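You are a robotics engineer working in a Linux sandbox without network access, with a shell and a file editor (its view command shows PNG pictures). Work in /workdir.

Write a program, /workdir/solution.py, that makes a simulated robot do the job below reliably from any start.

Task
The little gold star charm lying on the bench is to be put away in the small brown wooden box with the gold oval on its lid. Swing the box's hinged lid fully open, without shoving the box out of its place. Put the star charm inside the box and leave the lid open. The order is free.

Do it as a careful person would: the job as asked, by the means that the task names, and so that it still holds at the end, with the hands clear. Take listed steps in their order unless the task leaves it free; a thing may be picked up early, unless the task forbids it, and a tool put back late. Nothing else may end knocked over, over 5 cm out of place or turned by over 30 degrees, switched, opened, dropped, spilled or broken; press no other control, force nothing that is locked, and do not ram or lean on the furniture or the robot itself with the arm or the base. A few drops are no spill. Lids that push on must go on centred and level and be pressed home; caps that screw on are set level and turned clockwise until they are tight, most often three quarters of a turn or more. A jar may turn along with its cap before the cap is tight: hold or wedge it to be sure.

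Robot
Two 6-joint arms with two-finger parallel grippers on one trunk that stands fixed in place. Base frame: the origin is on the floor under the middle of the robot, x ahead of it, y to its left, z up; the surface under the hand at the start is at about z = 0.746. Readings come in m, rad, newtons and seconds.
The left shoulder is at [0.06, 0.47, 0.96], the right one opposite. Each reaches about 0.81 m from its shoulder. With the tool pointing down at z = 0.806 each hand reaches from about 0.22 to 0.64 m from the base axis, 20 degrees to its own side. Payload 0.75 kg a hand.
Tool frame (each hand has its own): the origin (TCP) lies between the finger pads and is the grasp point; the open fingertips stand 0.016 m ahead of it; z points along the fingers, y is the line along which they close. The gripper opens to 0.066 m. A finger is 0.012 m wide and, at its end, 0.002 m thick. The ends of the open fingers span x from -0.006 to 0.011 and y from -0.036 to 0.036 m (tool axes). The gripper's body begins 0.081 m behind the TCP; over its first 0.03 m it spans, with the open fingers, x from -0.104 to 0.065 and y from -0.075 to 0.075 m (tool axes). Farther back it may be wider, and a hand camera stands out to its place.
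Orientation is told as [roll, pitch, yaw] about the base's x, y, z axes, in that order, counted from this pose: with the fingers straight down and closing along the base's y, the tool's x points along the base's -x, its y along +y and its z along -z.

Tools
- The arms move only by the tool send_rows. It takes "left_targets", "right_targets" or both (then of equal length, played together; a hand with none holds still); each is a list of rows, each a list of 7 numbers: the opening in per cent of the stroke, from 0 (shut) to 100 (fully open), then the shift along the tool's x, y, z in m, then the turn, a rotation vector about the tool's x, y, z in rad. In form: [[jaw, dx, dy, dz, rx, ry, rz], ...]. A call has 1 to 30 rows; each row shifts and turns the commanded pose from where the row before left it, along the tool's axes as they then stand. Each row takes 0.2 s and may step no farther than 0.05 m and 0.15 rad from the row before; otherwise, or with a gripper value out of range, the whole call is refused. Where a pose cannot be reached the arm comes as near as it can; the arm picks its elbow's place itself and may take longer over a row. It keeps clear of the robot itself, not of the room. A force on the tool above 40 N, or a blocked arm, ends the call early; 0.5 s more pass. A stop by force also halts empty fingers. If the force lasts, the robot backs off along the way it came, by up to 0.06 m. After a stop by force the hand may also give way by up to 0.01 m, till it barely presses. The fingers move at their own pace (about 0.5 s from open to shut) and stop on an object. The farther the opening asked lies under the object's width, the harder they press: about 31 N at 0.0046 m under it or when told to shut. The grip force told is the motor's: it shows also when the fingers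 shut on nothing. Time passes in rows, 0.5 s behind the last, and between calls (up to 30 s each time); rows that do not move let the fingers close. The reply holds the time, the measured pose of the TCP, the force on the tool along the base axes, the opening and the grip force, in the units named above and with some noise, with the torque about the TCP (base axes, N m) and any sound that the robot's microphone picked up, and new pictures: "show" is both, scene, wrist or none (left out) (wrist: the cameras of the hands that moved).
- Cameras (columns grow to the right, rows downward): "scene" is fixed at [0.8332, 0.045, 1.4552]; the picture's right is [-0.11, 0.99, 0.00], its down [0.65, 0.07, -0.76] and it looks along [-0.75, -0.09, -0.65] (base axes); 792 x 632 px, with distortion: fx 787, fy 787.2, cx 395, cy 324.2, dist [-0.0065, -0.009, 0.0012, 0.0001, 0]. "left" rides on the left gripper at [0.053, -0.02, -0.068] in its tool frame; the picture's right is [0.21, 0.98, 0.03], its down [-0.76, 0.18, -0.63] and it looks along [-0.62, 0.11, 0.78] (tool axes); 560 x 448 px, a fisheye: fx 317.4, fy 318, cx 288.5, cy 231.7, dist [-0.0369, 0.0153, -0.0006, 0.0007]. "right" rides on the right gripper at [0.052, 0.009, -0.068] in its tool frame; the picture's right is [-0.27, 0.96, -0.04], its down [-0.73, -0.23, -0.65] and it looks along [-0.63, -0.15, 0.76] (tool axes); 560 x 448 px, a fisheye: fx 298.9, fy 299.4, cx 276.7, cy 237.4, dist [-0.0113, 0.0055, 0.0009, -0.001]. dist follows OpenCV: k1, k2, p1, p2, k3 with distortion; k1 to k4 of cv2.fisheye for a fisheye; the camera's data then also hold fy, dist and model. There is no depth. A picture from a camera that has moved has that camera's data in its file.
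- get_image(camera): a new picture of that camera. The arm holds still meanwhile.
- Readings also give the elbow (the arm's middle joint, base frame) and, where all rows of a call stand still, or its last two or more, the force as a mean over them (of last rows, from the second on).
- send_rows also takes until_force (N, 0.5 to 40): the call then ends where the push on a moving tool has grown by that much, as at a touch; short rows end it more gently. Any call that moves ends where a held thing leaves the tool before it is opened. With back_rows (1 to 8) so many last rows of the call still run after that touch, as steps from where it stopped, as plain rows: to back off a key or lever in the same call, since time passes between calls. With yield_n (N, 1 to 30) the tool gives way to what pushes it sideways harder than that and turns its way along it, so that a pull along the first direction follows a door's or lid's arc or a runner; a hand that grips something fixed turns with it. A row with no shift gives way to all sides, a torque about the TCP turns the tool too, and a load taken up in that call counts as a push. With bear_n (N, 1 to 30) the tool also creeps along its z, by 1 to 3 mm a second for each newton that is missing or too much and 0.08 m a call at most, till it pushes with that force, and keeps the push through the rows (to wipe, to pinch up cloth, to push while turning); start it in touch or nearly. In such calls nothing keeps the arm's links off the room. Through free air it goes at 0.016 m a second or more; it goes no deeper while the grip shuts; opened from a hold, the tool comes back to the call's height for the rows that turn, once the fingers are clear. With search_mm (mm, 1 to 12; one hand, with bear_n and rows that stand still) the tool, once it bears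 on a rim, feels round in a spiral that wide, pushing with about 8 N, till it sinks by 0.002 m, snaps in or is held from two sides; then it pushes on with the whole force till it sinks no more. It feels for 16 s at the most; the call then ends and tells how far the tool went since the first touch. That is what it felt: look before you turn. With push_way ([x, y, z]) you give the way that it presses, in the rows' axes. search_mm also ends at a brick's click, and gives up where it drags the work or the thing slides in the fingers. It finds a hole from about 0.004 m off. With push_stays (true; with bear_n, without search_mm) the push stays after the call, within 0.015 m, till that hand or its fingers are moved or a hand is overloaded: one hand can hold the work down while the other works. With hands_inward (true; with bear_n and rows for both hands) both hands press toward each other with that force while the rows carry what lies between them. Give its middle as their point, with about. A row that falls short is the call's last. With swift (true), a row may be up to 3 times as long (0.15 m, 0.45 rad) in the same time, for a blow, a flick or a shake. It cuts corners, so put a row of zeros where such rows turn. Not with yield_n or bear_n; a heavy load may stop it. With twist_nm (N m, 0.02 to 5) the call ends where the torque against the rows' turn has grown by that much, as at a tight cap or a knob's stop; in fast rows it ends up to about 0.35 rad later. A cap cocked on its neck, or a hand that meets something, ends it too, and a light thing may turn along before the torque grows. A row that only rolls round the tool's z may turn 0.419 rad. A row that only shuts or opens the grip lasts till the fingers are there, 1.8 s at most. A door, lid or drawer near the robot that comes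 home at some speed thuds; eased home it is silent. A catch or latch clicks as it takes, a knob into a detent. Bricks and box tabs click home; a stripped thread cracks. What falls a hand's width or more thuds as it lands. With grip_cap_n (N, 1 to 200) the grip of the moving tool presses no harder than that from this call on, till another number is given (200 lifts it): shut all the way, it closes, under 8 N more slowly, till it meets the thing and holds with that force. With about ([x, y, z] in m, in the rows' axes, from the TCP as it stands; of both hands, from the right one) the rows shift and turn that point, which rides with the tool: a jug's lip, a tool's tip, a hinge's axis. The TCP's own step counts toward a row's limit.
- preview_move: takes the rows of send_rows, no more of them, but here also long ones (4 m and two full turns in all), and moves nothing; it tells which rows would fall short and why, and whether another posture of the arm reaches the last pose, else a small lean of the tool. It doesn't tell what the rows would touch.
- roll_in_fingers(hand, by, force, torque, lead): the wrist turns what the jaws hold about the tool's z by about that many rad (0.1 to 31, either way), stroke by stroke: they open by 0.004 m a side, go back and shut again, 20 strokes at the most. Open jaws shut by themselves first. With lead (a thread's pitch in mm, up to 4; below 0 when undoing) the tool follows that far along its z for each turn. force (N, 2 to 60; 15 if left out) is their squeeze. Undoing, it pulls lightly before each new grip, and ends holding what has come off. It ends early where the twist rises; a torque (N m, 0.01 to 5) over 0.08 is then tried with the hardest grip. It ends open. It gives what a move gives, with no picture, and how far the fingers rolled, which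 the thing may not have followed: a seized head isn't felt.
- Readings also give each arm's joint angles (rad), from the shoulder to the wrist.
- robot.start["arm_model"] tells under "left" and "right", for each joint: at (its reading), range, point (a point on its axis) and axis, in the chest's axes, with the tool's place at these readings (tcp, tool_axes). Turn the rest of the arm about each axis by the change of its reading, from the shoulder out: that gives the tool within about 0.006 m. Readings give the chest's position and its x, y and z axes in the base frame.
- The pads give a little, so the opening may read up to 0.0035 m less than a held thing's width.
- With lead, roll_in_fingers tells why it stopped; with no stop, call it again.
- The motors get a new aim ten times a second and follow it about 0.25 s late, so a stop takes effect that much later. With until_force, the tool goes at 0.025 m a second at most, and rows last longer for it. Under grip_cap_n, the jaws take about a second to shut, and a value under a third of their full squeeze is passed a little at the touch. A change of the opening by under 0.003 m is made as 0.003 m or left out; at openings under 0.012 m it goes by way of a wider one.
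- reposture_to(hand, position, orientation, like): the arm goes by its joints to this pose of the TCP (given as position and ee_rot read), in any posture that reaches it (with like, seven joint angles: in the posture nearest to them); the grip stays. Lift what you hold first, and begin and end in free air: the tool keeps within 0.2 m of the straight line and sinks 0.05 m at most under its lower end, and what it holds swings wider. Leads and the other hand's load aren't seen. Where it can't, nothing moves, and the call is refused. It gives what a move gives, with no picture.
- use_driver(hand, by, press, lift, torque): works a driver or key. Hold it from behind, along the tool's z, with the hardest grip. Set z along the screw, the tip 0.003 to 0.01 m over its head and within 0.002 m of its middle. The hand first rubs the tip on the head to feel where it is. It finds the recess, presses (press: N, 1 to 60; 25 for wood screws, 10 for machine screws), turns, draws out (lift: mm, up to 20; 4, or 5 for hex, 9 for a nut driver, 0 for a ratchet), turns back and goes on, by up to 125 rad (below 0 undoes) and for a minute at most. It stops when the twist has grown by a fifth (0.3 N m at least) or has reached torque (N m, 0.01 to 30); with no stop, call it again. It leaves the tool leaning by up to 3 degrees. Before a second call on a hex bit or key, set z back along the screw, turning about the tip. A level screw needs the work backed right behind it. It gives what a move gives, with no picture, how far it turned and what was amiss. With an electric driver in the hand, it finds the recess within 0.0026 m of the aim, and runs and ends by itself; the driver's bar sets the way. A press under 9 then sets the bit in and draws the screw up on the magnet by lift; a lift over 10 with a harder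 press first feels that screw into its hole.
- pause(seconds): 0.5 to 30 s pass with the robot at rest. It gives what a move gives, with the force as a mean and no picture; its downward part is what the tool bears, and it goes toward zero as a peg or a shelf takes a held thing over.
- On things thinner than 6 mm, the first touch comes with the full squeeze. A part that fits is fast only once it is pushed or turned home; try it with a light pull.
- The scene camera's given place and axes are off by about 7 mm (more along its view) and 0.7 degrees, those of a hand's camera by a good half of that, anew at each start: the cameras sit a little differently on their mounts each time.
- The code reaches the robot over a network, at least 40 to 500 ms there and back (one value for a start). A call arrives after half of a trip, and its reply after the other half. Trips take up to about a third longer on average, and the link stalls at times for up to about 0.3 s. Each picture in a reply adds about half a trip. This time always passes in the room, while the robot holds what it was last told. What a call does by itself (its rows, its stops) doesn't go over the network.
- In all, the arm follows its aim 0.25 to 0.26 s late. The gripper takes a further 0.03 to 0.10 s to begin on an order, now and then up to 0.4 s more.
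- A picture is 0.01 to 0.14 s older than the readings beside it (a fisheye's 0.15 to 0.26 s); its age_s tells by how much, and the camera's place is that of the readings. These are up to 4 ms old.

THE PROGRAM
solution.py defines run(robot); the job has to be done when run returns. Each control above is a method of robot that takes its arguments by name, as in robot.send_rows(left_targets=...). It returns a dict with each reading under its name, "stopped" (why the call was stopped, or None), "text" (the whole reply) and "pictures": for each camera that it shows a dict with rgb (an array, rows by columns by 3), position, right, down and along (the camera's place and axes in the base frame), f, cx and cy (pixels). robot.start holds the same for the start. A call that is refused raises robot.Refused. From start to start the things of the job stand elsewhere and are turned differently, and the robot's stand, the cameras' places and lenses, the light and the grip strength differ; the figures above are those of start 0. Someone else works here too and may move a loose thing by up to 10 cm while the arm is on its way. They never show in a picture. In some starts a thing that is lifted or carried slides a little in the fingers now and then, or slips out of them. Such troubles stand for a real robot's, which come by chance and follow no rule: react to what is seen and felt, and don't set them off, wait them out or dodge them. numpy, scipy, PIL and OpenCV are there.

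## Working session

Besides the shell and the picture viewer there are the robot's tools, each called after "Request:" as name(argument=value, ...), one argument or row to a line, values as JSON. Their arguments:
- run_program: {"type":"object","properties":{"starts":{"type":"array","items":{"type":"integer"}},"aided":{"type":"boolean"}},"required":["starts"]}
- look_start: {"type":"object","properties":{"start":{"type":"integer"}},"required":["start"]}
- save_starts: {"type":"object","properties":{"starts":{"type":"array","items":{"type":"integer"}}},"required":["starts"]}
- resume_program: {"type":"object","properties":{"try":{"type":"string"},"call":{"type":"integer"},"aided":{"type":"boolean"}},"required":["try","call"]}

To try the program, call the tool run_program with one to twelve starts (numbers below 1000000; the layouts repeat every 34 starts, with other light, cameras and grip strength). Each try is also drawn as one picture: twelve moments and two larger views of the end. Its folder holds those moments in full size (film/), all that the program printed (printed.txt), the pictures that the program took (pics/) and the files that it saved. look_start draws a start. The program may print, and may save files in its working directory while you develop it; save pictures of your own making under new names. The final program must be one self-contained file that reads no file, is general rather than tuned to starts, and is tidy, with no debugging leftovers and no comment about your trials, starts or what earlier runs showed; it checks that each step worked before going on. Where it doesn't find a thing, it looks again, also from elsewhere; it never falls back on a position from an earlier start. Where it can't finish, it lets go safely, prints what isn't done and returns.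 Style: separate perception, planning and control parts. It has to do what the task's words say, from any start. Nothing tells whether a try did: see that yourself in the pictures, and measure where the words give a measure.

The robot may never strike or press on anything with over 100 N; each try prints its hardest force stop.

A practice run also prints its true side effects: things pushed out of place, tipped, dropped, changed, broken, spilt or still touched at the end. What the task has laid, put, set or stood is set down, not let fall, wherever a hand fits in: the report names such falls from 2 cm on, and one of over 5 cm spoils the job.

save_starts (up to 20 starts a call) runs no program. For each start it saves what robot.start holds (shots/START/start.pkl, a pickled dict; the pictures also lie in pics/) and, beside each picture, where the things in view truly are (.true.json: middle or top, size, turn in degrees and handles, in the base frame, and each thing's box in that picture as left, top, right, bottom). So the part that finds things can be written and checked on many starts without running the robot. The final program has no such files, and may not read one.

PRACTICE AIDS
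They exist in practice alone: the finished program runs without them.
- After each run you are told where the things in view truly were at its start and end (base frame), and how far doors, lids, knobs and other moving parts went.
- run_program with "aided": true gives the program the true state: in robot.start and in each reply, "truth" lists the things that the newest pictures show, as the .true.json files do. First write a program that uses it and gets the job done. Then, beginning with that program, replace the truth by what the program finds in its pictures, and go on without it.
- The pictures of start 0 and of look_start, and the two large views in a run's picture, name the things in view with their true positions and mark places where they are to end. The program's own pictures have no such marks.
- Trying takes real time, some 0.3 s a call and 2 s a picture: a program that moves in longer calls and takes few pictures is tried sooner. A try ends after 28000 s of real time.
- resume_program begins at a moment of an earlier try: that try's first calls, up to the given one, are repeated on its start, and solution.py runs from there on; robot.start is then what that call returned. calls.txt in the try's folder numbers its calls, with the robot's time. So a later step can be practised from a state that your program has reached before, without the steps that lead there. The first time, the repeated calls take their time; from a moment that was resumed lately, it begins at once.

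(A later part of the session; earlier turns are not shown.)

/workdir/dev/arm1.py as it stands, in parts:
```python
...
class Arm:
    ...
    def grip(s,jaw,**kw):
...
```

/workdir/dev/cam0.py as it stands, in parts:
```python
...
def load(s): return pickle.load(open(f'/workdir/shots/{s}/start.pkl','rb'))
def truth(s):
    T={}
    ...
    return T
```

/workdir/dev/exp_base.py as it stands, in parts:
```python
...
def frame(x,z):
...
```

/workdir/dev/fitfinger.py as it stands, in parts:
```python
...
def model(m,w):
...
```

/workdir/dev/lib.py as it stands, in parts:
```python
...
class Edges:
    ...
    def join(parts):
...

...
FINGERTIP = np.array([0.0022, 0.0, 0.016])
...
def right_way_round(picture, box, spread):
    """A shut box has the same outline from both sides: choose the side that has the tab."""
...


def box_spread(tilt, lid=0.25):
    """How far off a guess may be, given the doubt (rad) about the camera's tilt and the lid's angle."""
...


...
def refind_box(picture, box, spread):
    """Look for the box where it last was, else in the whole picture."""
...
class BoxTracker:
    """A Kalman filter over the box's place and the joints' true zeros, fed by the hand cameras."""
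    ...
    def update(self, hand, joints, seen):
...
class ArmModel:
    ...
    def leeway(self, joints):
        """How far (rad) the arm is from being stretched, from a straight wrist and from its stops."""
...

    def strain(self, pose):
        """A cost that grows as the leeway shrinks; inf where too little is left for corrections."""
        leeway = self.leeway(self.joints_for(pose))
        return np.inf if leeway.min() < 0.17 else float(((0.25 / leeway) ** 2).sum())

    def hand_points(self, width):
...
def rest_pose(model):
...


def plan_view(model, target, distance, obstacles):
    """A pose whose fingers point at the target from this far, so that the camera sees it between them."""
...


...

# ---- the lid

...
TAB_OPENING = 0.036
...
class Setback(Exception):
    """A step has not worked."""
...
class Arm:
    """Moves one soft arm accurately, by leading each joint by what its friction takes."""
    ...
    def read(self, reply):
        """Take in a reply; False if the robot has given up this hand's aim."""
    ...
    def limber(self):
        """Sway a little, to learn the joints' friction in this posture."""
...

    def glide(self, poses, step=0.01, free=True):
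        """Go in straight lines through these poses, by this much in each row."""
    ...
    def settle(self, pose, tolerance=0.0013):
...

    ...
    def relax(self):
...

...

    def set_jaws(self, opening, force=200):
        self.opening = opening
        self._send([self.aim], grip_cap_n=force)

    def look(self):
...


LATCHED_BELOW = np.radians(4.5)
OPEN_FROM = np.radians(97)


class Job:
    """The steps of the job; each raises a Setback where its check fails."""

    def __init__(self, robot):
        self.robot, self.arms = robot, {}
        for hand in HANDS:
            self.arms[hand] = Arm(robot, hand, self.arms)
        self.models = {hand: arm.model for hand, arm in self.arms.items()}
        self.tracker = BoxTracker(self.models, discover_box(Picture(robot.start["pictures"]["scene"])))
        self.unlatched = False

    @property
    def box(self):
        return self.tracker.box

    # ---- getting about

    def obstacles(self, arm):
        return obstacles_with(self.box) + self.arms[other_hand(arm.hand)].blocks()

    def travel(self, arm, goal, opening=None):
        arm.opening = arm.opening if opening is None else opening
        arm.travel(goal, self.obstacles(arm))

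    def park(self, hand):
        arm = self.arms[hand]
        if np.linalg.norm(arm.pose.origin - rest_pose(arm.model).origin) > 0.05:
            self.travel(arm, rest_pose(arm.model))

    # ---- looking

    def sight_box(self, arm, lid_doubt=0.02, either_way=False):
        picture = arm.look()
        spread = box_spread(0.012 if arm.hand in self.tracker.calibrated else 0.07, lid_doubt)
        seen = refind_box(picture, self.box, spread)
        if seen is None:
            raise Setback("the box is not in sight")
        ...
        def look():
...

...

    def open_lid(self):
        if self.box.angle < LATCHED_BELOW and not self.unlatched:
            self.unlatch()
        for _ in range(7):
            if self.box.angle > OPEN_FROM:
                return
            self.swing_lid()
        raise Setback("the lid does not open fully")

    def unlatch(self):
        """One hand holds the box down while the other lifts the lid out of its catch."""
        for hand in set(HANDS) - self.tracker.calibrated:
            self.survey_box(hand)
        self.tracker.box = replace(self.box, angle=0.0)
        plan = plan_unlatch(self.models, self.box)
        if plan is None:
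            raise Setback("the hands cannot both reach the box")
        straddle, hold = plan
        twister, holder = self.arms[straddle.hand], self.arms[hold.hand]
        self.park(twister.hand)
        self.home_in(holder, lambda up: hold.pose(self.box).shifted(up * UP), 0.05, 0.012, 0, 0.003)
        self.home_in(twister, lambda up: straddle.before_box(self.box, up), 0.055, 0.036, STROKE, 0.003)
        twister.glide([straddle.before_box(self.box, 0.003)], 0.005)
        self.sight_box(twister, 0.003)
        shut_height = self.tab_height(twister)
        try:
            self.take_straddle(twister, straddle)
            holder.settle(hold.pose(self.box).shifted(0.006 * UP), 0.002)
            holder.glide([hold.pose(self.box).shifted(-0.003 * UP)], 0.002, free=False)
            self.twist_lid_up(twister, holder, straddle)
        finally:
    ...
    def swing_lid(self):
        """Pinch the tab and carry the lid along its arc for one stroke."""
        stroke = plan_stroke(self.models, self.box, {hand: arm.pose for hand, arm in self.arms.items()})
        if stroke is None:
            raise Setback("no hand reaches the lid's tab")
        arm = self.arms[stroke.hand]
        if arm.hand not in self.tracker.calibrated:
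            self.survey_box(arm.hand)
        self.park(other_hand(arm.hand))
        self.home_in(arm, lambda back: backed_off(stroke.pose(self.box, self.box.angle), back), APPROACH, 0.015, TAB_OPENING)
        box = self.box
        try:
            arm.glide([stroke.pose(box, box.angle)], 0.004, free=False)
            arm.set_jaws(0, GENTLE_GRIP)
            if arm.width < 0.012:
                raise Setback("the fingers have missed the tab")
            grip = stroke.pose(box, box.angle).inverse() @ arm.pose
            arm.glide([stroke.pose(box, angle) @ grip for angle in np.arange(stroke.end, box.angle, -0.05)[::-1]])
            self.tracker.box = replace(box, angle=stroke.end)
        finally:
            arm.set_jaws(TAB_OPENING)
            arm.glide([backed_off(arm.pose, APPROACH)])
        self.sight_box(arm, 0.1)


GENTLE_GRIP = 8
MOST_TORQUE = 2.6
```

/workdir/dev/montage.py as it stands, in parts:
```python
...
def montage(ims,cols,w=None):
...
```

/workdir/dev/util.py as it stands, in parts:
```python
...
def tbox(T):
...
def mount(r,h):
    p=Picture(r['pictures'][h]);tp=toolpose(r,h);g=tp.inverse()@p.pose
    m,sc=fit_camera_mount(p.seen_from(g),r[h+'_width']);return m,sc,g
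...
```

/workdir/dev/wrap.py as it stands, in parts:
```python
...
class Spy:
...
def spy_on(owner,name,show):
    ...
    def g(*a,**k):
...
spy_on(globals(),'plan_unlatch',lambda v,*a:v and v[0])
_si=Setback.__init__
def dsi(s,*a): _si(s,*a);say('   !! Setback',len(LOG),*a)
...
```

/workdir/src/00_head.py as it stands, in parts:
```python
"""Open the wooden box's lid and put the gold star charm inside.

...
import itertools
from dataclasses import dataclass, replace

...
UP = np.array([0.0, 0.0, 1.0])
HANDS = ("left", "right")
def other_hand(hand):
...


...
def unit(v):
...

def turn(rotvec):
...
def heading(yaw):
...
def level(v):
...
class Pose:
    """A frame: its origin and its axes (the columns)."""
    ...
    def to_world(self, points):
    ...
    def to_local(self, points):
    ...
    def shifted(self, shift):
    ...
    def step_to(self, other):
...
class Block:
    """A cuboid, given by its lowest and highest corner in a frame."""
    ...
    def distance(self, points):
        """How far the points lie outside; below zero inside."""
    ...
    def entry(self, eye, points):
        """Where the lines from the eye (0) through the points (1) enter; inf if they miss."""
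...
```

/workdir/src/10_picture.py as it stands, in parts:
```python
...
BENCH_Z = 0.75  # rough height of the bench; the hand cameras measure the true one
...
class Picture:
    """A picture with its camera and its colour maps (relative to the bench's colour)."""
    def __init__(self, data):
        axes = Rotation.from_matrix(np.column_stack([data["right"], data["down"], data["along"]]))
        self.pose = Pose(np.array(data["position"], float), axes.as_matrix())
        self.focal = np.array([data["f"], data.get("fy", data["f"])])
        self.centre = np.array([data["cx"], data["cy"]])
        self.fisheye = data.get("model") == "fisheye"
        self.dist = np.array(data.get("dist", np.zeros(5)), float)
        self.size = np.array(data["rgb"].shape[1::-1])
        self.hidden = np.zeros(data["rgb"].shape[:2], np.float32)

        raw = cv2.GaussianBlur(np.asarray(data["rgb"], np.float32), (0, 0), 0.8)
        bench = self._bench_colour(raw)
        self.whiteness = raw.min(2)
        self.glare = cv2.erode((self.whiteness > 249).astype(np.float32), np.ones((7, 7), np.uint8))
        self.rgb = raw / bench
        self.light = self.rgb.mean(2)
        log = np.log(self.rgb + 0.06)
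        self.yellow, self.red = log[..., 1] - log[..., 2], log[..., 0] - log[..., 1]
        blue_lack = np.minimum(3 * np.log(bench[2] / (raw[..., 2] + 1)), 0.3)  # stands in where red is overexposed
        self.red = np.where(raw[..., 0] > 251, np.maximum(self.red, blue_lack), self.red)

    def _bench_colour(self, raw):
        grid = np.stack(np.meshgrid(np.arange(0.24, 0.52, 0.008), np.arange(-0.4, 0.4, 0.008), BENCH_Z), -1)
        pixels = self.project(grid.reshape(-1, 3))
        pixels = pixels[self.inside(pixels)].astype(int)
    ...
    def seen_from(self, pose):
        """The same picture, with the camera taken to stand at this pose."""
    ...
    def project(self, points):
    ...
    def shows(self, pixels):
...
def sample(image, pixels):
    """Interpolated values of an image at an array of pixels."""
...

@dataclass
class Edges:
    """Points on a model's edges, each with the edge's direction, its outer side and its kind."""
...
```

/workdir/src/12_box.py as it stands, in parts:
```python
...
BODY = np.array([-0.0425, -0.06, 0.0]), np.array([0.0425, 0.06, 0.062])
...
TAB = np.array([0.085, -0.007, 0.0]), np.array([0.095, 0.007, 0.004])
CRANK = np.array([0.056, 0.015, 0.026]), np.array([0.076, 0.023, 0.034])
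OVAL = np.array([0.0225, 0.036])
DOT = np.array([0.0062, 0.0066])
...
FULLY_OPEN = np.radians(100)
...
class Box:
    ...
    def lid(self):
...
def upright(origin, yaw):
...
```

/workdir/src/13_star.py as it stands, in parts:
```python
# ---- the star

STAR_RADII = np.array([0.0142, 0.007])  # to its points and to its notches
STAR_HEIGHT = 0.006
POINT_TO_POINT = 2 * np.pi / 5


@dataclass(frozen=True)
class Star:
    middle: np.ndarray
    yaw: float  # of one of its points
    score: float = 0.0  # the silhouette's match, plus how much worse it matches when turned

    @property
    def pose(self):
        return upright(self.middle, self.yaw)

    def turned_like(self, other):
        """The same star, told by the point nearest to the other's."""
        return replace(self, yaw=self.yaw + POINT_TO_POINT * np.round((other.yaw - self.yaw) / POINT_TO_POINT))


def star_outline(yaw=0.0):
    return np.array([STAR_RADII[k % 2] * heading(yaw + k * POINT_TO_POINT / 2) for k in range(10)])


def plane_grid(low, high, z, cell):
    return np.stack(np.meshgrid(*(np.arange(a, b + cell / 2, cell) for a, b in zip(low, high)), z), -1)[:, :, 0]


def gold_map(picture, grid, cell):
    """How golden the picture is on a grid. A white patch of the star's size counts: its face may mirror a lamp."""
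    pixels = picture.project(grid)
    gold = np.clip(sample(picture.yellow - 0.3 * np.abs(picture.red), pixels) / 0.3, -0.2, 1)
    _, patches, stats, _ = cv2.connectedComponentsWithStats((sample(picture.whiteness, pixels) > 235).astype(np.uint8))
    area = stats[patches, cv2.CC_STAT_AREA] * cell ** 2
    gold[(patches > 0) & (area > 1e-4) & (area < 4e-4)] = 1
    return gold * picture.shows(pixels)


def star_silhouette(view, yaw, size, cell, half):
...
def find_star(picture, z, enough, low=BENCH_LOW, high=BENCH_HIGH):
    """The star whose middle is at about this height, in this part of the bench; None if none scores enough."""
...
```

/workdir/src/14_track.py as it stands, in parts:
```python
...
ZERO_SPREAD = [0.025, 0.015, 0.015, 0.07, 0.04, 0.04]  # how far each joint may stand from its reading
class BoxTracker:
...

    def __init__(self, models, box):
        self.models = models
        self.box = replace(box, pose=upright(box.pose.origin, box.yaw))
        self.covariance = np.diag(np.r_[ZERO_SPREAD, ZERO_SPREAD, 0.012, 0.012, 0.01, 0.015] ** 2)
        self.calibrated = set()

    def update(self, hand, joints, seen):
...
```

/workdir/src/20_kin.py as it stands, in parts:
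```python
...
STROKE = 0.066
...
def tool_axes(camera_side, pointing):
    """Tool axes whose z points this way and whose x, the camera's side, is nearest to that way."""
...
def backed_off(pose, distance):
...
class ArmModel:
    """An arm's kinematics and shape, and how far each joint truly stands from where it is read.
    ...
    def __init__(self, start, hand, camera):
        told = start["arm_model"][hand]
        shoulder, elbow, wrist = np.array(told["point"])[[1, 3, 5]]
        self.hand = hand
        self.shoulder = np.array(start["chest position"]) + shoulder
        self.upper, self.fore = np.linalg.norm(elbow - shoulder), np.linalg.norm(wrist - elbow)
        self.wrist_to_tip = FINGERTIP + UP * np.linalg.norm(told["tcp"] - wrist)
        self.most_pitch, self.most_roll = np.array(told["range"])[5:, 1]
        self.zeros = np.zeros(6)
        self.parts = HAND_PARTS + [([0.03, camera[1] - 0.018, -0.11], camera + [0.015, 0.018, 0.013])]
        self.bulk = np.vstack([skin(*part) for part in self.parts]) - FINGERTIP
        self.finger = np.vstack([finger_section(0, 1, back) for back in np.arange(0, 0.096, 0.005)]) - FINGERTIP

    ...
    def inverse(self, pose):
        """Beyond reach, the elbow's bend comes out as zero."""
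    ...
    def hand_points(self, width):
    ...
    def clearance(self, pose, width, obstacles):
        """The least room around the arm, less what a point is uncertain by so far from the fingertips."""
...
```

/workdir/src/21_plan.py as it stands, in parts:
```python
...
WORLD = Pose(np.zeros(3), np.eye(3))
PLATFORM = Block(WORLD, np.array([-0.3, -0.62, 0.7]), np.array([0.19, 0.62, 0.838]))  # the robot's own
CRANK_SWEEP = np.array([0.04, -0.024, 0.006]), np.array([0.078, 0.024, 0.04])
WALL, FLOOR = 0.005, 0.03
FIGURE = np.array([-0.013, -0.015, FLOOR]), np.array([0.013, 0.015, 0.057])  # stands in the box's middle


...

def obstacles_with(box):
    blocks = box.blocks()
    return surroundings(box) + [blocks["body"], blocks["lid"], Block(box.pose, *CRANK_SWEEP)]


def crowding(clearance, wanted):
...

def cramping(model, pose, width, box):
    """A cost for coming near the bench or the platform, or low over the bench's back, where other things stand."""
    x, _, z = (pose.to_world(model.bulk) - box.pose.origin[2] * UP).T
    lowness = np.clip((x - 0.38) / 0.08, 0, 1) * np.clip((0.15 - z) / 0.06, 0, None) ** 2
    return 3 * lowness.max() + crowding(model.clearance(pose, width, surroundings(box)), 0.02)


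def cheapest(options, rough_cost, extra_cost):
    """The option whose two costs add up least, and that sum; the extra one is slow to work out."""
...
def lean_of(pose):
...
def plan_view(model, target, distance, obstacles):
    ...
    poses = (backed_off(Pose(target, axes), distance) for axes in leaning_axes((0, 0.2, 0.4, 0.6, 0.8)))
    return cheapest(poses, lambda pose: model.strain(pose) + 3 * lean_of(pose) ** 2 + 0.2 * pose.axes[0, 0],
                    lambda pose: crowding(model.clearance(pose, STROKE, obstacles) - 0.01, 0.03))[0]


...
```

View /workdir/view/a.png

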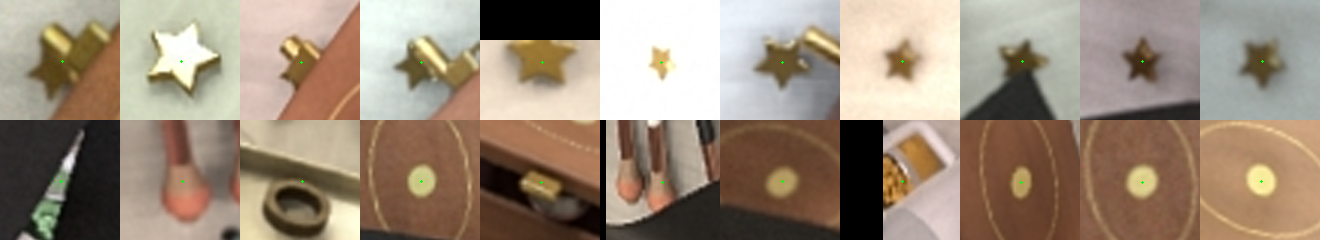

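```bash
cd /workdir && python - <<'E'
def sub(f,a,b):
    s=open(f).read();assert a in s,(f,a);open(f,'w').write(s.replace(a,b))
sub('src/10_picture.py',"        self.whiteness = raw.min(2)\n        self.glare = cv2.erode((self.whiteness > 249)","        self.gleam = (raw[..., :2].min(2) > 238).astype(np.float32)\n        self.glare = cv2.erode((raw.min(2) > 249)")
sub('src/13_star.py',"sample(picture.whiteness, pixels) > 235","sample(picture.gleam, pixels) > 0.5")
sub('src/10_picture.py',"""np.maximum(self.red, blue_lack), self.red)
""","""np.maximum(self.red, blue_lack), self.red)
        patch = np.ones((5, 5), np.uint8)
        even = cv2.morphologyEx(self.light, cv2.MORPH_GRADIENT, patch) < 0.14
        self.bare = cv2.erode((even & (np.hypot(self.yellow, self.red) < 0.1) & (self.light > 0.45)).astype(np.float32), patch)
""")
sub('src/10_picture.py','''@dataclass
class Edges:''','''def unproven(pictures, points):
    """The share of the points that no picture shows to lie in free air, with bare bench behind them."""
    pixels = [picture.project(points) for picture in pictures]
    return 1 - np.max([sample(p.bare, at) * p.shows(at) for p, at in zip(pictures, pixels)], axis=0).mean()


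@dataclass
class Edges:''')
sub('src/13_star.py',"POINT_TO_POINT = 2 * np.pi / 5\n","POINT_TO_POINT = 2 * np.pi / 5\nSURELY_STAR, LIKELY_STAR = 1.01, 0.85\n")
s=open('src/13_star.py').read()+'''def refind_star(picture, star):
    """Look for the star where it last was, else all around there."""
    for reach, enough in ((0.015, SURELY_STAR), (0.15, SURELY_STAR), (0.015, LIKELY_STAR)):
        seen = find_star(picture, star.middle[2], enough, star.middle[:2] - reach, star.middle[:2] + reach)
        if seen:
            return seen.turned_like(star)
    return None


def star_in_box(picture, box):
    """The star on the box's floor, in the box's frame; None if it does not show there."""
    inner = BODY[1][:2] - WALL - STAR_RADII[1]
    star = find_star(picture.seen_from(box.pose.inverse() @ picture.pose), FLOOR + STAR_HEIGHT / 2, LIKELY_STAR, -inner, inner)
    return star if star and (star.score > SURELY_STAR or np.linalg.norm(star.middle[:2]) > 0.02) else None


'''
open('src/13_star.py','w').write(s)
sub('src/21_plan.py','''WALL, FLOOR = 0.005, 0.03
FIGURE = np.array([-0.013, -0.015, FLOOR]), np.array([0.013, 0.015, 0.057])  # stands in the box's middle
''','')
sub('src/12_box.py','''CRANK = np.array([0.056, 0.015, 0.026]), np.array([0.076, 0.023, 0.034])
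''','''WALL, FLOOR = 0.005, 0.03
FIGURE = np.array([-0.013, -0.015, FLOOR]), np.array([0.013, 0.015, 0.057])  # stands in the box's middle
''')
sub('src/14_track.py','''    def __init__(self, models, box):
        self.models = models
        self.box = replace(box, pose=upright(box.pose.origin, box.yaw))
        self.covariance = np.diag(np.r_[ZERO_SPREAD, ZERO_SPREAD, 0.012, 0.012, 0.01, 0.015] ** 2)
        self.calibrated = set()
''','''    def __init__(self, models):
        self.models, self.box, self.calibrated = models, None, set()
        self.covariance = np.diag(np.r_[ZERO_SPREAD, ZERO_SPREAD, 0, 0, 0.01, 0] ** 2)

    def restart(self, seen):
        """Begin from a sighting from afar."""
        place = level(seen.pose.origin) + (self.box or seen).pose.origin * UP
        self.box = replace(seen, pose=upright(place, seen.yaw))
        self.covariance += np.diag(np.r_[np.zeros(12), 0.012, 0.012, 0, 0.015] ** 2)
''')
sub('src/21_plan.py','''CRANK_SWEEP =''','''UNSEEN_BENCH = Block(WORLD, np.array([0.15, -2, 0]), np.array([2, 2, BENCH_Z + 0.16]))
CRANK_SWEEP =''')
sub('src/21_plan.py','''def obstacles_with(box):
''','''def obstacles_with(box):
    if box is None:
        return [UNSEEN_BENCH, PLATFORM]
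''')
sub('src/21_plan.py','''    return cheapest(poses, lambda pose: model.strain(pose) + 3 * lean_of(pose) ** 2 + 0.2 * pose.axes[0, 0],
                    lambda pose: crowding(model.clearance(pose, STROKE, obstacles) - 0.01, 0.03))[0]
''','''
    def effort(pose):
        slant = np.arccos(unit(pose.to_world(model.eye) - target)[2])
        return model.strain(pose) + 1.5 * lean_of(pose) ** 2 + 3 * slant ** 2 + 0.3 * pose.axes[0, 0]

    return cheapest(poses, effort, lambda pose: crowding(model.clearance(pose, STROKE, obstacles) - 0.01, 0.03))[0]
''')
sub('src/20_kin.py',"        self.zeros = np.zeros(6)\n","        self.zeros = np.zeros(6)\n        self.eye = camera - FINGERTIP\n")
open('src/22_starplan.py','w').write('''# ---- the star

STAR_OPENING = 0.044
STAR_WIDTH = 0.0245
STAR_HOVER, BOX_HOVER = 0.09, 0.075
CARRY_HEIGHT = 0.11
RELAY_COST = 6.0


@dataclass(frozen=True)
class Grip:
    """One finger on a point of the star, the other in the notch across from it, both down on the bench."""
    hand: str
    corner: int  # of the star's outline, toward which the tool's y points
    lean: float  # about the line between the fingers

    def pose(self, star):
        axes = turn((star.yaw + self.corner * POINT_TO_POINT / 2) * UP) @ tool_axes([0, 1, 0], -UP) @ turn([0, self.lean, 0])
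        lowest_edge, toward_point = 0.005 * np.tanh(2.5 * axes[2, 0]), 0.002 * (-1) ** self.corner
        return Pose(star.middle - STAR_HEIGHT / 2 * UP + axes @ [lowest_edge, toward_point, 0], axes)

    def way_up(self, star):
        clear = backed_off(self.pose(star), STAR_HOVER)
        return [clear, clear.shifted((star.middle[2] + CARRY_HEIGHT - clear.origin[2]) * UP)]

    def effort(self, model, star):
        strain = model.strain(self.pose(star))
        return strain if np.isinf(strain) else max(strain, *map(model.strain, self.way_up(star))) + 2.5 * self.lean ** 2

    def risk(self, model, star, box, pictures):
        """A cost for coming near the box or the platform, or where other things may stand."""
        pose = self.pose(star)
        near_box = min(model.clearance(p, STAR_OPENING, obstacles_with(box)[1:]) for p in [pose, *self.way_up(star)])
        points = pose.to_world(model.hand_points(STAR_OPENING))
        low = points[points[:, 2] < star.middle[2] + 0.1]
        return crowding(near_box - 0.004, 0.02) + lowness(model, pose, box) + 6 * unproven(pictures, low)


def grips(hand):
    return [Grip(hand, corner, lean) for corner in range(10) for lean in np.linspace(-0.9, 0.9, 13)]


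def plan_grip(models, star, box, pictures):
    """The best grip on the star, by a hand that reaches into the box if there is one."""
    onward = {hand: min(RELAY_COST, plan_release(model, box, None)[1]) for hand, model in models.items()}
    return cheapest([grip for hand in models for grip in grips(hand)],
                    lambda grip: grip.effort(models[grip.hand], star) + onward[grip.hand],
                    lambda grip: grip.risk(models[grip.hand], star, box, pictures))[0]


def plan_relay(models, grip, box, pictures):
    """Where to lay the held star so that the other hand can take it."""
    giver, taker = models[grip.hand], models[other_hand(grip.hand)]
    spots = plane_grid([0.24, -0.18], [0.42, 0.18], box.pose.origin[2] + STAR_HEIGHT / 2, 0.03).reshape(-1, 3)
    options = []
    for spot in spots:
        outward = unit(level(spot - taker.shoulder))
        taking = min(taker.strain(Pose(spot, tool_axes(-outward, lean * outward - UP))) + 2.5 * lean ** 2
                     for lean in (0, 0.3, 0.6))
        taking += crowding(min(o.distance(spot + 0.05 * UP) for o in obstacles_with(box)[1:]) - 0.04, 0.07)
        taking += 15 * unproven(pictures, spot + np.vstack([star_outline(), 3 * star_outline()]))
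        options += [(Star(spot, yaw), taking) for yaw in np.arange(8) * np.pi / 4 if np.isfinite(taking)]
    best, _ = cheapest(options, lambda option: option[1] + grip.effort(giver, option[0]),
                       lambda option: grip.risk(giver, option[0], box, pictures))
    return best and best[0]


def inner_obstacles(box):
    """The walls, the figure and the lid, in the box's frame."""
    low, high = BODY
    walls = [Block(WORLD, *corners) for gap in np.diag(high - low - WALL)[:2]
             for corners in ((low, high - gap), (low + gap, high))]
    blocks = Box(WORLD, box.angle).blocks()
    return walls + [Block(WORLD, *FIGURE), blocks["lid"], blocks["tab"]]


def plan_release(model, box, held):
    """The hand's pose, in the box's frame, that brings the star nearest to the floor beside the figure, and its cost.

    The jaws stand across the box and lean away from the lid. held is the star's pose in the hand, if known.
    """
    obstacles = inner_obstacles(box)
    star = (held or WORLD).to_world(np.vstack([star_outline() + side * STAR_HEIGHT / 2 * UP for side in (-1, 1)]))
    hand = model.hand_points(STAR_WIDTH + 0.003)
    points = np.vstack([hand[hand[:, 2] > -0.135], star])
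    margins = 0.015 * np.linalg.norm(points, axis=1)
    spots = np.array(list(itertools.product(np.linspace(-0.018, -0.003, 4), (0.029, 0.033, 0.036),
                                            FLOOR + np.linspace(0.008, 0.017, 4))))
    best_spots = {}

    def pose_of(option, spot):
        end, forward, sideways, roll = option
        return Pose(spot * [1, end, 1], tool_axes(heading(roll), [-forward, sideways, -1]))

    def effort(option):
        pose = box.pose @ pose_of(option, spots.mean(0))
        return max(model.strain(pose), model.strain(backed_off(pose, BOX_HOVER)))

    def tightness(option):
        placed = np.array([pose_of(option, spot).to_world(points) for spot in spots])
        clearances = np.min([(obstacle.distance(placed) - margins).min(1) for obstacle in obstacles], axis=0)
        gaps = placed[..., 2].min(1) - FLOOR
        costs = [crowding(clearance, 0.007) + max(130 * gap, -600 * gap) for clearance, gap in zip(clearances, gaps)]
        best_spots[option] = spots[np.argmin(costs)]
        return min(costs)

    rolls = [side * np.pi / 2 + more for side in (-1, 1) for more in np.linspace(-0.5, 0.5, 5)]
    options = itertools.product((-1, 1), (0.22, 0.32, 0.42, 0.52), np.linspace(-0.6, 0.6, 9), rolls)
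    best, cost = cheapest(options, effort, tightness)
    return best and pose_of(best, best_spots[best]), cost


''')
sub('src/21_plan.py','''def cramping(model, pose, width, box):
    """A cost for coming near the bench or the platform, or low over the bench's back, where other things stand."""
    x, _, z = (pose.to_world(model.bulk) - box.pose.origin[2] * UP).T
    lowness = np.clip((x - 0.38) / 0.08, 0, 1) * np.clip((0.15 - z) / 0.06, 0, None) ** 2
    return 3 * lowness.max() + crowding(''','''def lowness(model, pose, box):
    """A cost for a hand that hangs low over the bench's back, where other things stand."""
    x, _, z = (pose.to_world(model.bulk) - box.pose.origin[2] * UP).T
    return 3 * (np.clip((x - 0.38) / 0.08, 0, 1) * np.clip((0.15 - z) / 0.06, 0, None) ** 2).max()


def cramping(model, pose, width, box):
    return lowness(model, pose, box) + crowding(''')
E
bash dev/build.sh; cat > dev/s5.py <<'E'
from util import *
ims=[]
for s in range(20):
    st=load(s);T=truth(s);box=replace(tbox(T),angle=FULLY_OPEN);M={h:ArmModel(st,h,np.array([.052,0,-.068])) for h in HANDS}
    P=[Picture(st['pictures'][c]) for c in ('scene','left','right')];star=Star(np.array(T['star charm']['centre']),np.radians(T['star charm']['yaw']+36))
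    if s in (7,16): ims+=[(st['pictures'][c]['rgb'][...,::-1]*(0.35+0.65*p.bare[...,None])).astype(np.uint8) for c,p in zip(('scene','right'),P[::2])]
    t=time.time();g=plan_grip(M,star,box,P);t1=time.time()-t;m=M[g.hand]
    held=g.pose(star).inverse()@star.pose;t=time.time();r,c=plan_release(m,box,held);ex=''
    if r: S=r@held;ex=f"star {(S.origin*1e3).round()} tilt {np.degrees(np.arccos(S.axes[2,2])):.0f} bend {m.inverse(box.pose@r)[2]:.2f}"
    if c>RELAY_COST:
        q=plan_relay(M,g,box,P);g2=plan_grip(M,q,box,P);ex+=f' RELAY {q.middle} {g2.hand} {g2.lean:.2f} {plan_release(M[g2.hand],box,None)[1]:.1f}'
    print(s,g.hand[0],f"lean {g.lean:.2f} bend {m.inverse(g.pose(star))[2]:.2f} eff {g.effort(m,star):.1f} risk {g.risk(m,star,box,P):.1f} low {lowness(m,g.pose(star),box):.1f} rel {c:.1f}",ex,f't {t1:.1f} {time.time()-t:.1f}')
cv2.imwrite('view/a.png',montage(ims,4,350))
E
python dev/s5.py
```

```text
0 r lean -0.45 bend 1.71 eff 1.0 risk 1.4 low 1.4 rel 1.8 star [-15. -32.  42.] tilt 17 bend 0.83 t 9.5 1.8
1 r lean -0.30 bend 1.65 eff 0.8 risk 1.0 low 1.0 rel 1.6 star [ -5. -36.  46.] tilt 20 bend 0.94 t 8.3 3.8
2 r lean 0.90 bend 1.56 eff 2.4 risk 15.5 low 12.4 rel 0.9 star [ -9. -31.  47.] tilt 61 bend 1.17 t 13.2 8.6
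3 r lean -0.30 bend 1.97 eff 0.8 risk 0.6 low 0.5 rel inf  RELAY [ 0.33 -0.03  0.76] left -0.30 1.4 t 4.7 9.1
4 r lean -0.45 bend 1.72 eff 0.9 risk 0.2 low 0.2 rel 1.3 star [ -5. -36.  43.] tilt 31 bend 1.05 t 7.4 4.7
5 l lean -0.00 bend 1.01 eff 0.3 risk 0.4 low 0.4 rel 1.0 star [-19. -36.  42.] tilt 23 bend 1.49 t 6.9 6.0
6 r lean -0.45 bend 1.52 eff 0.9 risk 1.4 low 1.4 rel 1.9 star [-19. -33.  43.] tilt 17 bend 0.62 t 9.8 1.0
7 l lean -0.90 bend 0.56 eff 2.8 risk 1.5 low 1.3 rel 0.8 star [-11.  33.  45.] tilt 48 bend 1.29 t 8.1 7.8
8 l lean -0.45 bend 0.91 eff 0.8 risk 0.1 low 0.1 rel 1.3 star [-5. 36. 43.] tilt 31 bend 1.32 t 7.0 7.4
9 r lean -0.15 bend 1.50 eff 0.4 risk 0.7 low 0.5 rel 1.3 star [-19.  37.  42.] tilt 24 bend 0.80 t 5.9 2.3
10 l lean -0.60 bend 0.69 eff 1.3 risk 0.1 low 0.1 rel 1.2 star [ -9. -36.  44.] tilt 38 bend 1.68 t 5.1 4.4
11 r lean -0.45 bend 1.97 eff 1.1 risk 2.2 low 0.0 rel 1.5 star [ -5. -36.  43.] tilt 31 bend 0.97 t 10.5 6.5
12 l lean -0.30 bend 0.78 eff 0.6 risk 0.2 low 0.1 rel 1.6 star [-15. -31.  43.] tilt 36 bend 1.50 t 6.6 6.1
13 r lean -0.30 bend 1.72 eff 0.6 risk 0.0 low 0.0 rel 1.5 star [-19.  33.  47.] tilt 29 bend 0.76 t 3.0 3.6
14 l lean -0.45 bend 0.58 eff 1.0 risk 4.3 low 0.0 rel 1.5 star [-19.  32.  44.] tilt 29 bend 0.99 t 2.6 3.1
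15 r lean -0.15 bend 1.91 eff 0.6 risk 1.0 low 0.7 rel 1.2 star [-19. -37.  42.] tilt 24 bend 1.23 t 4.6 5.1
16 r lean -0.00 bend 0.76 eff 0.4 risk 4.1 low 4.0 rel 1.7 star [-15.  30.  43.] tilt 32 bend 0.84 t 8.9 1.6
17 r lean -0.30 bend 1.50 eff 0.7 risk 0.4 low 0.1 rel 1.5 star [-15. -32.  43.] tilt 25 bend 0.85 t 9.9 2.9
18 r lean -0.15 bend 1.72 eff 0.5 risk 0.2 low 0.1 rel 1.5 star [-15. -31.  43.] tilt 23 bend 1.04 t 8.8 4.3
19 r lean 0.75 bend 1.38 eff 1.9 risk 1.3 low 0.0 rel inf  RELAY [0.27 0.   0.76] left 0.15 1.7 t 5.7 11.3
```

View /workdir/view/a.png

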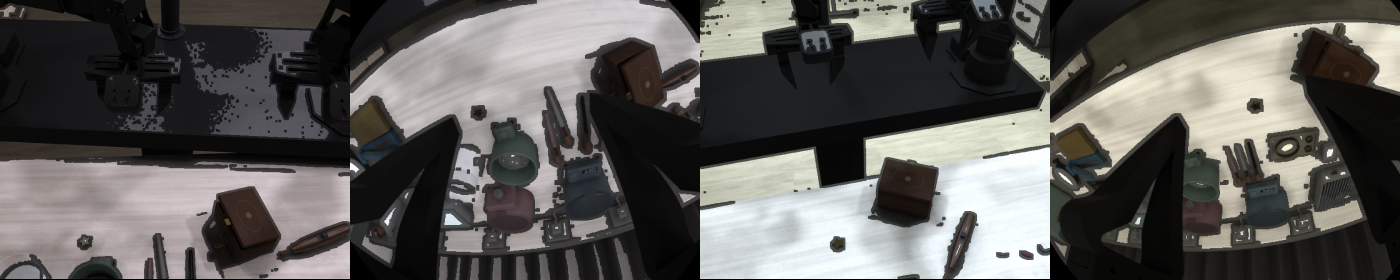

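```bash
cd /workdir && cat > dev/sub.py <<'E'
def sub(f,a,b):
    f='/workdir/src/'+f if '/' not in f else f
    s=open(f).read();assert a in s,(f,a);open(f,'w').write(s.replace(a,b))
def cut(f,a,b,new):
    f='/workdir/src/'+f if '/' not in f else f
    s=open(f).read();i=s.index(a);j=s.index(b,i) if b else len(s);open(f,'w').write(s[:i]+new+s[j:])
E
cd dev && python - <<'E'
from sub import *
sub('22_starplan.py','''        placed = np.array([pose_of(option, spot).to_world(points) for spot in spots])
        clearances = np.min([(obstacle.distance(placed) - margins).min(1) for obstacle in obstacles], axis=0)
''','''        placed = pose_of(option, np.zeros(3)).to_world(points) + spots[:, None] * [1, option[0], 1]
        near = np.min([obstacle.distance(placed.mean(0)) for obstacle in obstacles], axis=0) < 0.02
        clearances = np.min([(o.distance(placed[:, near]) - margins[near]).min(1) for o in obstacles], axis=0)
''')
sub('22_starplan.py',"+ lowness(model, pose, box) + 6 * unproven","+ 0.3 * lowness(model, pose, box) + 10 * unproven")
sub('20_kin.py',"""        return np.inf if leeway.min() < 0.17 else float(((0.25 / leeway) ** 2).sum())
""","""        return np.inf if leeway.min() < 0.17 else float(((0.25 / leeway) ** 2).sum() + 20 * max(0, 0.7 - leeway[0]) ** 2)
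""")
sub('30_arm.py','''    def set_jaws(''','''    def touch_down(self, pose):
        """Lower the fingertips, from just above this pose, till something bears them."""
        self.settle(pose.shifted(0.008 * UP))
        for depth in np.arange(-0.002, 0.025, 0.004):
            before = self.pose.origin[2]
            self.glide([pose.shifted(-depth * UP)], 0.003, free=False)
            if before - self.pose.origin[2] < 0.002 and self.pose.origin[2] > pose.origin[2] - depth + 0.003:
                return self.relax()
        raise Setback(f"the {self.hand} hand does not feel the bench")

    def set_jaws(''')
cut('40_job.py','LATCHED_BELOW','    # ---- the lid','''LATCHED_BELOW = np.radians(4.5)
OPEN_FROM, STILL_OPEN_FROM = np.radians(97), np.radians(94)
GENTLE_GRIP, STAR_GRIP = 8, 16
MOST_TORQUE = 2.6
ATTEMPTS = 14


class Job:
    """The steps of the job; each raises a Setback where its check fails."""

    def __init__(self, robot):
        self.robot, self.arms = robot, {}
        for hand in HANDS:
            self.arms[hand] = Arm(robot, hand, self.arms)
        self.models = {hand: arm.model for hand, arm in self.arms.items()}
        self.tracker = BoxTracker(self.models)
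        self.album = deque(maxlen=8)  # the latest pictures that show much of the bench
        self.box_lost = True
        self.unlatched = self.lid_open = self.stowed = False
        self.star = None  # where it lies on the bench, if known
        self.grip = None  # how it is held, if it is

    @property
    def box(self):
        return self.tracker.box

    def advance(self):
        """Do the next thing that is missing."""
        if self.box_lost:
            self.locate_box()
        elif self.grip:
            self.deliver_star()
        elif not self.lid_open:
            self.open_lid()
        elif self.star:
            self.pick_star()
        else:
            self.locate_star()

    def undone(self):
        return ([] if self.lid_open else ["the lid is not fully open"]) + ([] if self.stowed else ["the star is not in the box"])

    def recover(self):
        """Draw the hands back from whatever they are close to, and see whether the star is still held."""
        for arm in self.arms.values():
            with suppress(Setback):
                if self.carries(arm):
                    arm.set_jaws(0, STAR_GRIP)
            if self.carries(arm) and arm.width < STAR_WIDTH / 2:
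                self.grip = None
            with suppress(Setback):
                if self.box and arm.model.clearance(arm.pose, arm.width, obstacles_with(self.box)) < 0.015:
                    arm.glide([backed_off(arm.pose, 0.05)], 0.005, free=False)

    def finish(self):
        """Lay down what is held and take the hands away."""
        for _ in range(3):
            try:
                if self.grip:
                    self.lay_star_down()
                return self.park_all()
            except Setback:
                self.recover()

    # ---- getting about

    def carries(self, arm):
        return self.grip is not None and self.grip.hand == arm.hand

    def obstacles(self, arm):
        return obstacles_with(self.box) + self.arms[other_hand(arm.hand)].blocks()

    def travel(self, arm, goal, opening=None):
        if opening is not None and not self.carries(arm):
            arm.opening = opening
        arm.travel(goal, self.obstacles(arm))

    def park(self, hand):
        arm = self.arms[hand]
        if np.linalg.norm(arm.pose.origin - rest_pose(arm.model).origin) > 0.05:
            self.travel(arm, rest_pose(arm.model))

    def park_all(self):
        for hand in sorted(HANDS, key=lambda hand: -self.arms[hand].pose.origin[2]):
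            self.park(hand)

    def nearest_hands(self):
        return sorted(HANDS, key=lambda hand: np.linalg.norm(self.arms[hand].pose.origin - self.box.pose.origin))

    def home_in(self, arm, goal_of, far, near, opening, look):
        """Go to goal_of(far), then to goal_of(near), with a look from each that keeps the goal up to date."""
        planned = goal_of(0)
        self.travel(arm, goal_of(far), opening)
        for approach in (arm.limber, lambda: arm.settle(goal_of(near), 0.003)):
            approach()
            look()
            change = planned.step_to(goal_of(0))
            if np.linalg.norm(change[:3]) > 0.03 or np.linalg.norm(change[3:]) > 0.2:
                raise Setback("the work is not where it was")

    # ---- looking

    def view_from_above(self, arm, target, distance):
        """Bring the camera over the target; False if it cannot get there."""
        self.park(other_hand(arm.hand))
        for factor in (1, 1.4, 2):
            view = plan_view(arm.model, target, factor * distance, self.obstacles(arm))
            if view:
                self.travel(arm, view, STROKE)
                return True
        return False

    def overviews(self):
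        """Pictures of the bench: as the arms stand, with the arms out of the way, and from above part after part."""
        for clear_view in (lambda: None, self.park_all):
            clear_view()
            pictures = [Picture(self.robot.get_image(camera="scene")["pictures"]["scene"])]
            pictures += [arm.look() for arm in self.arms.values()]
            self.album.extend(pictures)
            yield from pictures
        for hand, x, y in itertools.product(HANDS, (0.27, 0.43), (0.3, 0.15, 0.0)):
            arm = self.arms[hand]
            if self.view_from_above(arm, np.array([x, y * np.sign(arm.model.shoulder[1]), BENCH_Z]), 0.2):
                self.album.append(arm.look())
                yield self.album[-1]

    def locate_box(self):
        for seen in filter(None, map(discover_box, self.overviews())):
            self.tracker.restart(seen)
            with suppress(Setback):
                return self.survey_box(self.grip.hand if self.grip else HANDS[int(seen.pose.origin[1] < 0)])
        raise Setback("the box is nowhere to be seen")

    def survey_box(self, hand):
        arm = self.arms[hand]
        if not self.view_from_above(arm, self.box.pose.to_world([0, 0, 0.07]), 0.11):
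            raise Setback(f"the {hand} hand cannot look at the box")
        self.album.append(self.sight_box(arm, 0.04, either_way=True))

    def sight_box(self, arm, lid_doubt=0.02, either_way=False):
        """Bring the box's place up to date from a new picture, which is returned."""
        picture = arm.look()
        spread = box_spread(0.012 if arm.hand in self.tracker.calibrated else 0.07, lid_doubt)
        seen = refind_box(picture, self.box, spread)
        self.box_lost = seen is None
        if self.box_lost:
            raise Setback("the box is not in sight")
        seen = right_way_round(picture, seen, spread) if either_way else seen
        self.tracker.update(arm.hand, arm.joints, seen)
        self.lid_open = seen.angle > (STILL_OPEN_FROM if self.lid_open else OPEN_FROM)
        return picture.seen_from(self.box.pose @ seen.pose.inverse() @ picture.pose)

''')
cut('40_job.py','    def open_lid','    def unlatch','''    def open_lid(self):
        if self.box.angle < LATCHED_BELOW and not self.unlatched:
            self.unlatch()
        else:
            self.swing_lid()

''')
sub('40_job.py',"0.05, 0.012, 0, 0.003)","0.05, 0.012, 0,\n                     lambda: self.sight_box(holder, 0.003))")
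sub('40_job.py',"0.055, 0.036, STROKE, 0.003)","0.055, 0.036, STROKE,\n                     lambda: self.sight_box(twister, 0.003))")
sub('40_job.py',"APPROACH, 0.015, TAB_OPENING)","APPROACH, 0.015,\n                     TAB_OPENING, lambda: self.sight_box(arm))")
sub('40_job.py',"            self.tracker.box = replace(box, angle=stroke.end)\n","            self.tracker.box, self.unlatched = replace(box, angle=stroke.end), False\n")
cut('40_job.py','\nGENTLE_GRIP = 8\n',None,'''    # ---- the star

    def locate_star(self):
        """See whether the star lies in the box; if not, find it on the bench."""
        self.survey_box(self.nearest_hands()[0])
        self.stowed = star_in_box(self.album[-1], self.box) is not None
        if self.stowed:
            return
        for picture in self.overviews():
            star = find_star(picture, self.box.pose.origin[2] + STAR_HEIGHT / 2, SURELY_STAR)
            if star:
                self.stowed = self.box.blocks()["body"].entry(picture.pose.origin, star.middle) < 1 and star_in_box(picture, self.box) is not None
                self.star = None if self.stowed else star
                return
        raise Setback("the star is nowhere to be seen")

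    def sight_star(self, arm):
        self.album.append(arm.look())
        self.star = refind_star(self.album[-1], self.star)
        if self.star is None:
            raise Setback("the star is not in sight")

    def pick_star(self):
        grip = plan_grip(self.models, self.star, self.box, self.album)
        if grip is None:
            self.star = None
            raise Setback("no hand reaches the star")
        arm = self.arms[grip.hand]
        if arm.hand not in self.tracker.calibrated:
            self.survey_box(arm.hand)
        self.park(other_hand(arm.hand))
        self.home_in(arm, lambda back: backed_off(grip.pose(self.star), back), STAR_HOVER, 0.03, STAR_OPENING,
                     lambda: self.sight_star(arm))
        self.stand_astride_star(arm, grip)
        arm.set_jaws(0, STAR_GRIP)
        if abs(arm.width - STAR_WIDTH) > 0.006:
            arm.set_jaws(STAR_OPENING)
            raise Setback("the fingers have missed the star")
        way_up, self.grip, self.star = grip.way_up(self.star), grip, None
        arm.glide(way_up)

    def stand_astride_star(self, arm, grip):
        """Set the fingertips on the bench, which tells its true height, with the star right between them."""
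        for _ in range(4):
            goal = grip.pose(self.star)
            arm.touch_down(goal)
            self.star = replace(self.star, middle=self.star.middle + (arm.pose.origin - goal.origin) * UP)
            self.sight_star(arm)
            along, across, _ = np.abs(arm.pose.to_local(grip.pose(self.star).origin))
            if along < 0.0028 * np.cos(grip.lean) and across < 0.006:
                return
            arm.glide([arm.pose.shifted(0.012 * UP)], 0.004, free=False)
        raise Setback("the fingers do not get astride the star")

    def deliver_star(self):
        """Set the held star down in the box; or on the bench, if the other hand has to take over."""
        arm = self.arms[self.grip.hand]
        release, cost = plan_release(arm.model, self.box, self.grip.star_in_hand())
        if not self.lid_open or release is None or cost > RELAY_COST + plan_release(self.models[other_hand(arm.hand)], self.box, None)[1]:
            return self.lay_star_down()
        self.park(other_hand(arm.hand))
        self.home_in(arm, lambda back: backed_off(self.box.pose @ release, back), BOX_HOVER, 0.04, 0,
                     lambda: self.sight_box(arm))
        goal = self.box.pose @ release
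        arm.settle(backed_off(goal, 0.022))
        self.check_held(arm)
        arm.glide([goal], 0.003, free=False)
        arm.set_jaws(arm.width + 0.0055)
        self.grip = None
        arm.glide([backed_off(goal, back) for back in (0.03, BOX_HOVER)], 0.006, free=False)

    def check_held(self, arm):
        if arm.width < STAR_WIDTH / 2:
            raise Setback("the star has slipped out")

    def lay_star_down(self):
        grip, arm = self.grip, self.arms[self.grip.hand]
        place = plan_relay(self.models, grip, self.box, self.album)
        if place is None:
            raise Setback("there is no free spot for the star")
        self.park(other_hand(arm.hand))
        self.travel(arm, grip.way_up(place)[-1])
        arm.limber()
        self.check_held(arm)
        arm.glide([backed_off(grip.pose(place), back) for back in (STAR_HOVER, 0.025)])
        arm.touch_down(grip.pose(place))
        arm.set_jaws(STAR_OPENING)
        self.grip, self.star = None, place
        arm.glide(grip.way_up(place))


def run(robot):
    job = Job(robot)
    setbacks = 0
    for _ in range(40):
        if not job.undone() or setbacks >= ATTEMPTS:
            break
        try:
            job.advance()
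        except Setback as setback:
            print(f"Setback: {setback}.")
            setbacks += 1
            job.recover()
    job.finish()
    print("Not done: " + " and ".join(job.undone()) + "." if job.undone() else "The lid is open and the star lies in the box.")
''')
sub('22_starplan.py','''    def way_up(''','''    def star_in_hand(self):
        return self.pose(Star(np.zeros(3), 0.0)).inverse()

    def way_up(''')
sub('00_head.py',"from dataclasses","from collections import deque\nfrom contextlib import suppress\nfrom dataclasses")
sub('/workdir/dev/wrap.py',"_si=Setback","""spy_on(globals(),'plan_grip',lambda v,*a:v)
spy_on(globals(),'plan_relay',lambda v,*a:v)
spy_on(globals(),'star_in_box',lambda v,*a:v and f"{v.middle*1e3} {v.score:.2f}")
spy_on(globals(),'refind_star',lambda v,p,s:v and f"{v.middle*1e3} d {(v.middle-s.middle)[:2]*1e3} {np.degrees(v.yaw-s.yaw):.0f} {v.score:.2f}")
spy_on(Job,'locate_star',lambda v,j:j.star and f"{j.star.middle*1e3} {j.star.score:.2f}")
spy_on(Job,'pick_star',lambda v,j:f"w {j.arms[j.grip.hand].width*1e3:.1f}")
_si=Setback""")
E
cd ..; cat > dev/mk.sh <<'E'
cd /workdir; bash dev/build.sh; cat dev/lib.py $1 dev/wrap.py > solution.py; python -m py_compile solution.py
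E
bash dev/mk.sh
```

```text
(no output)
```

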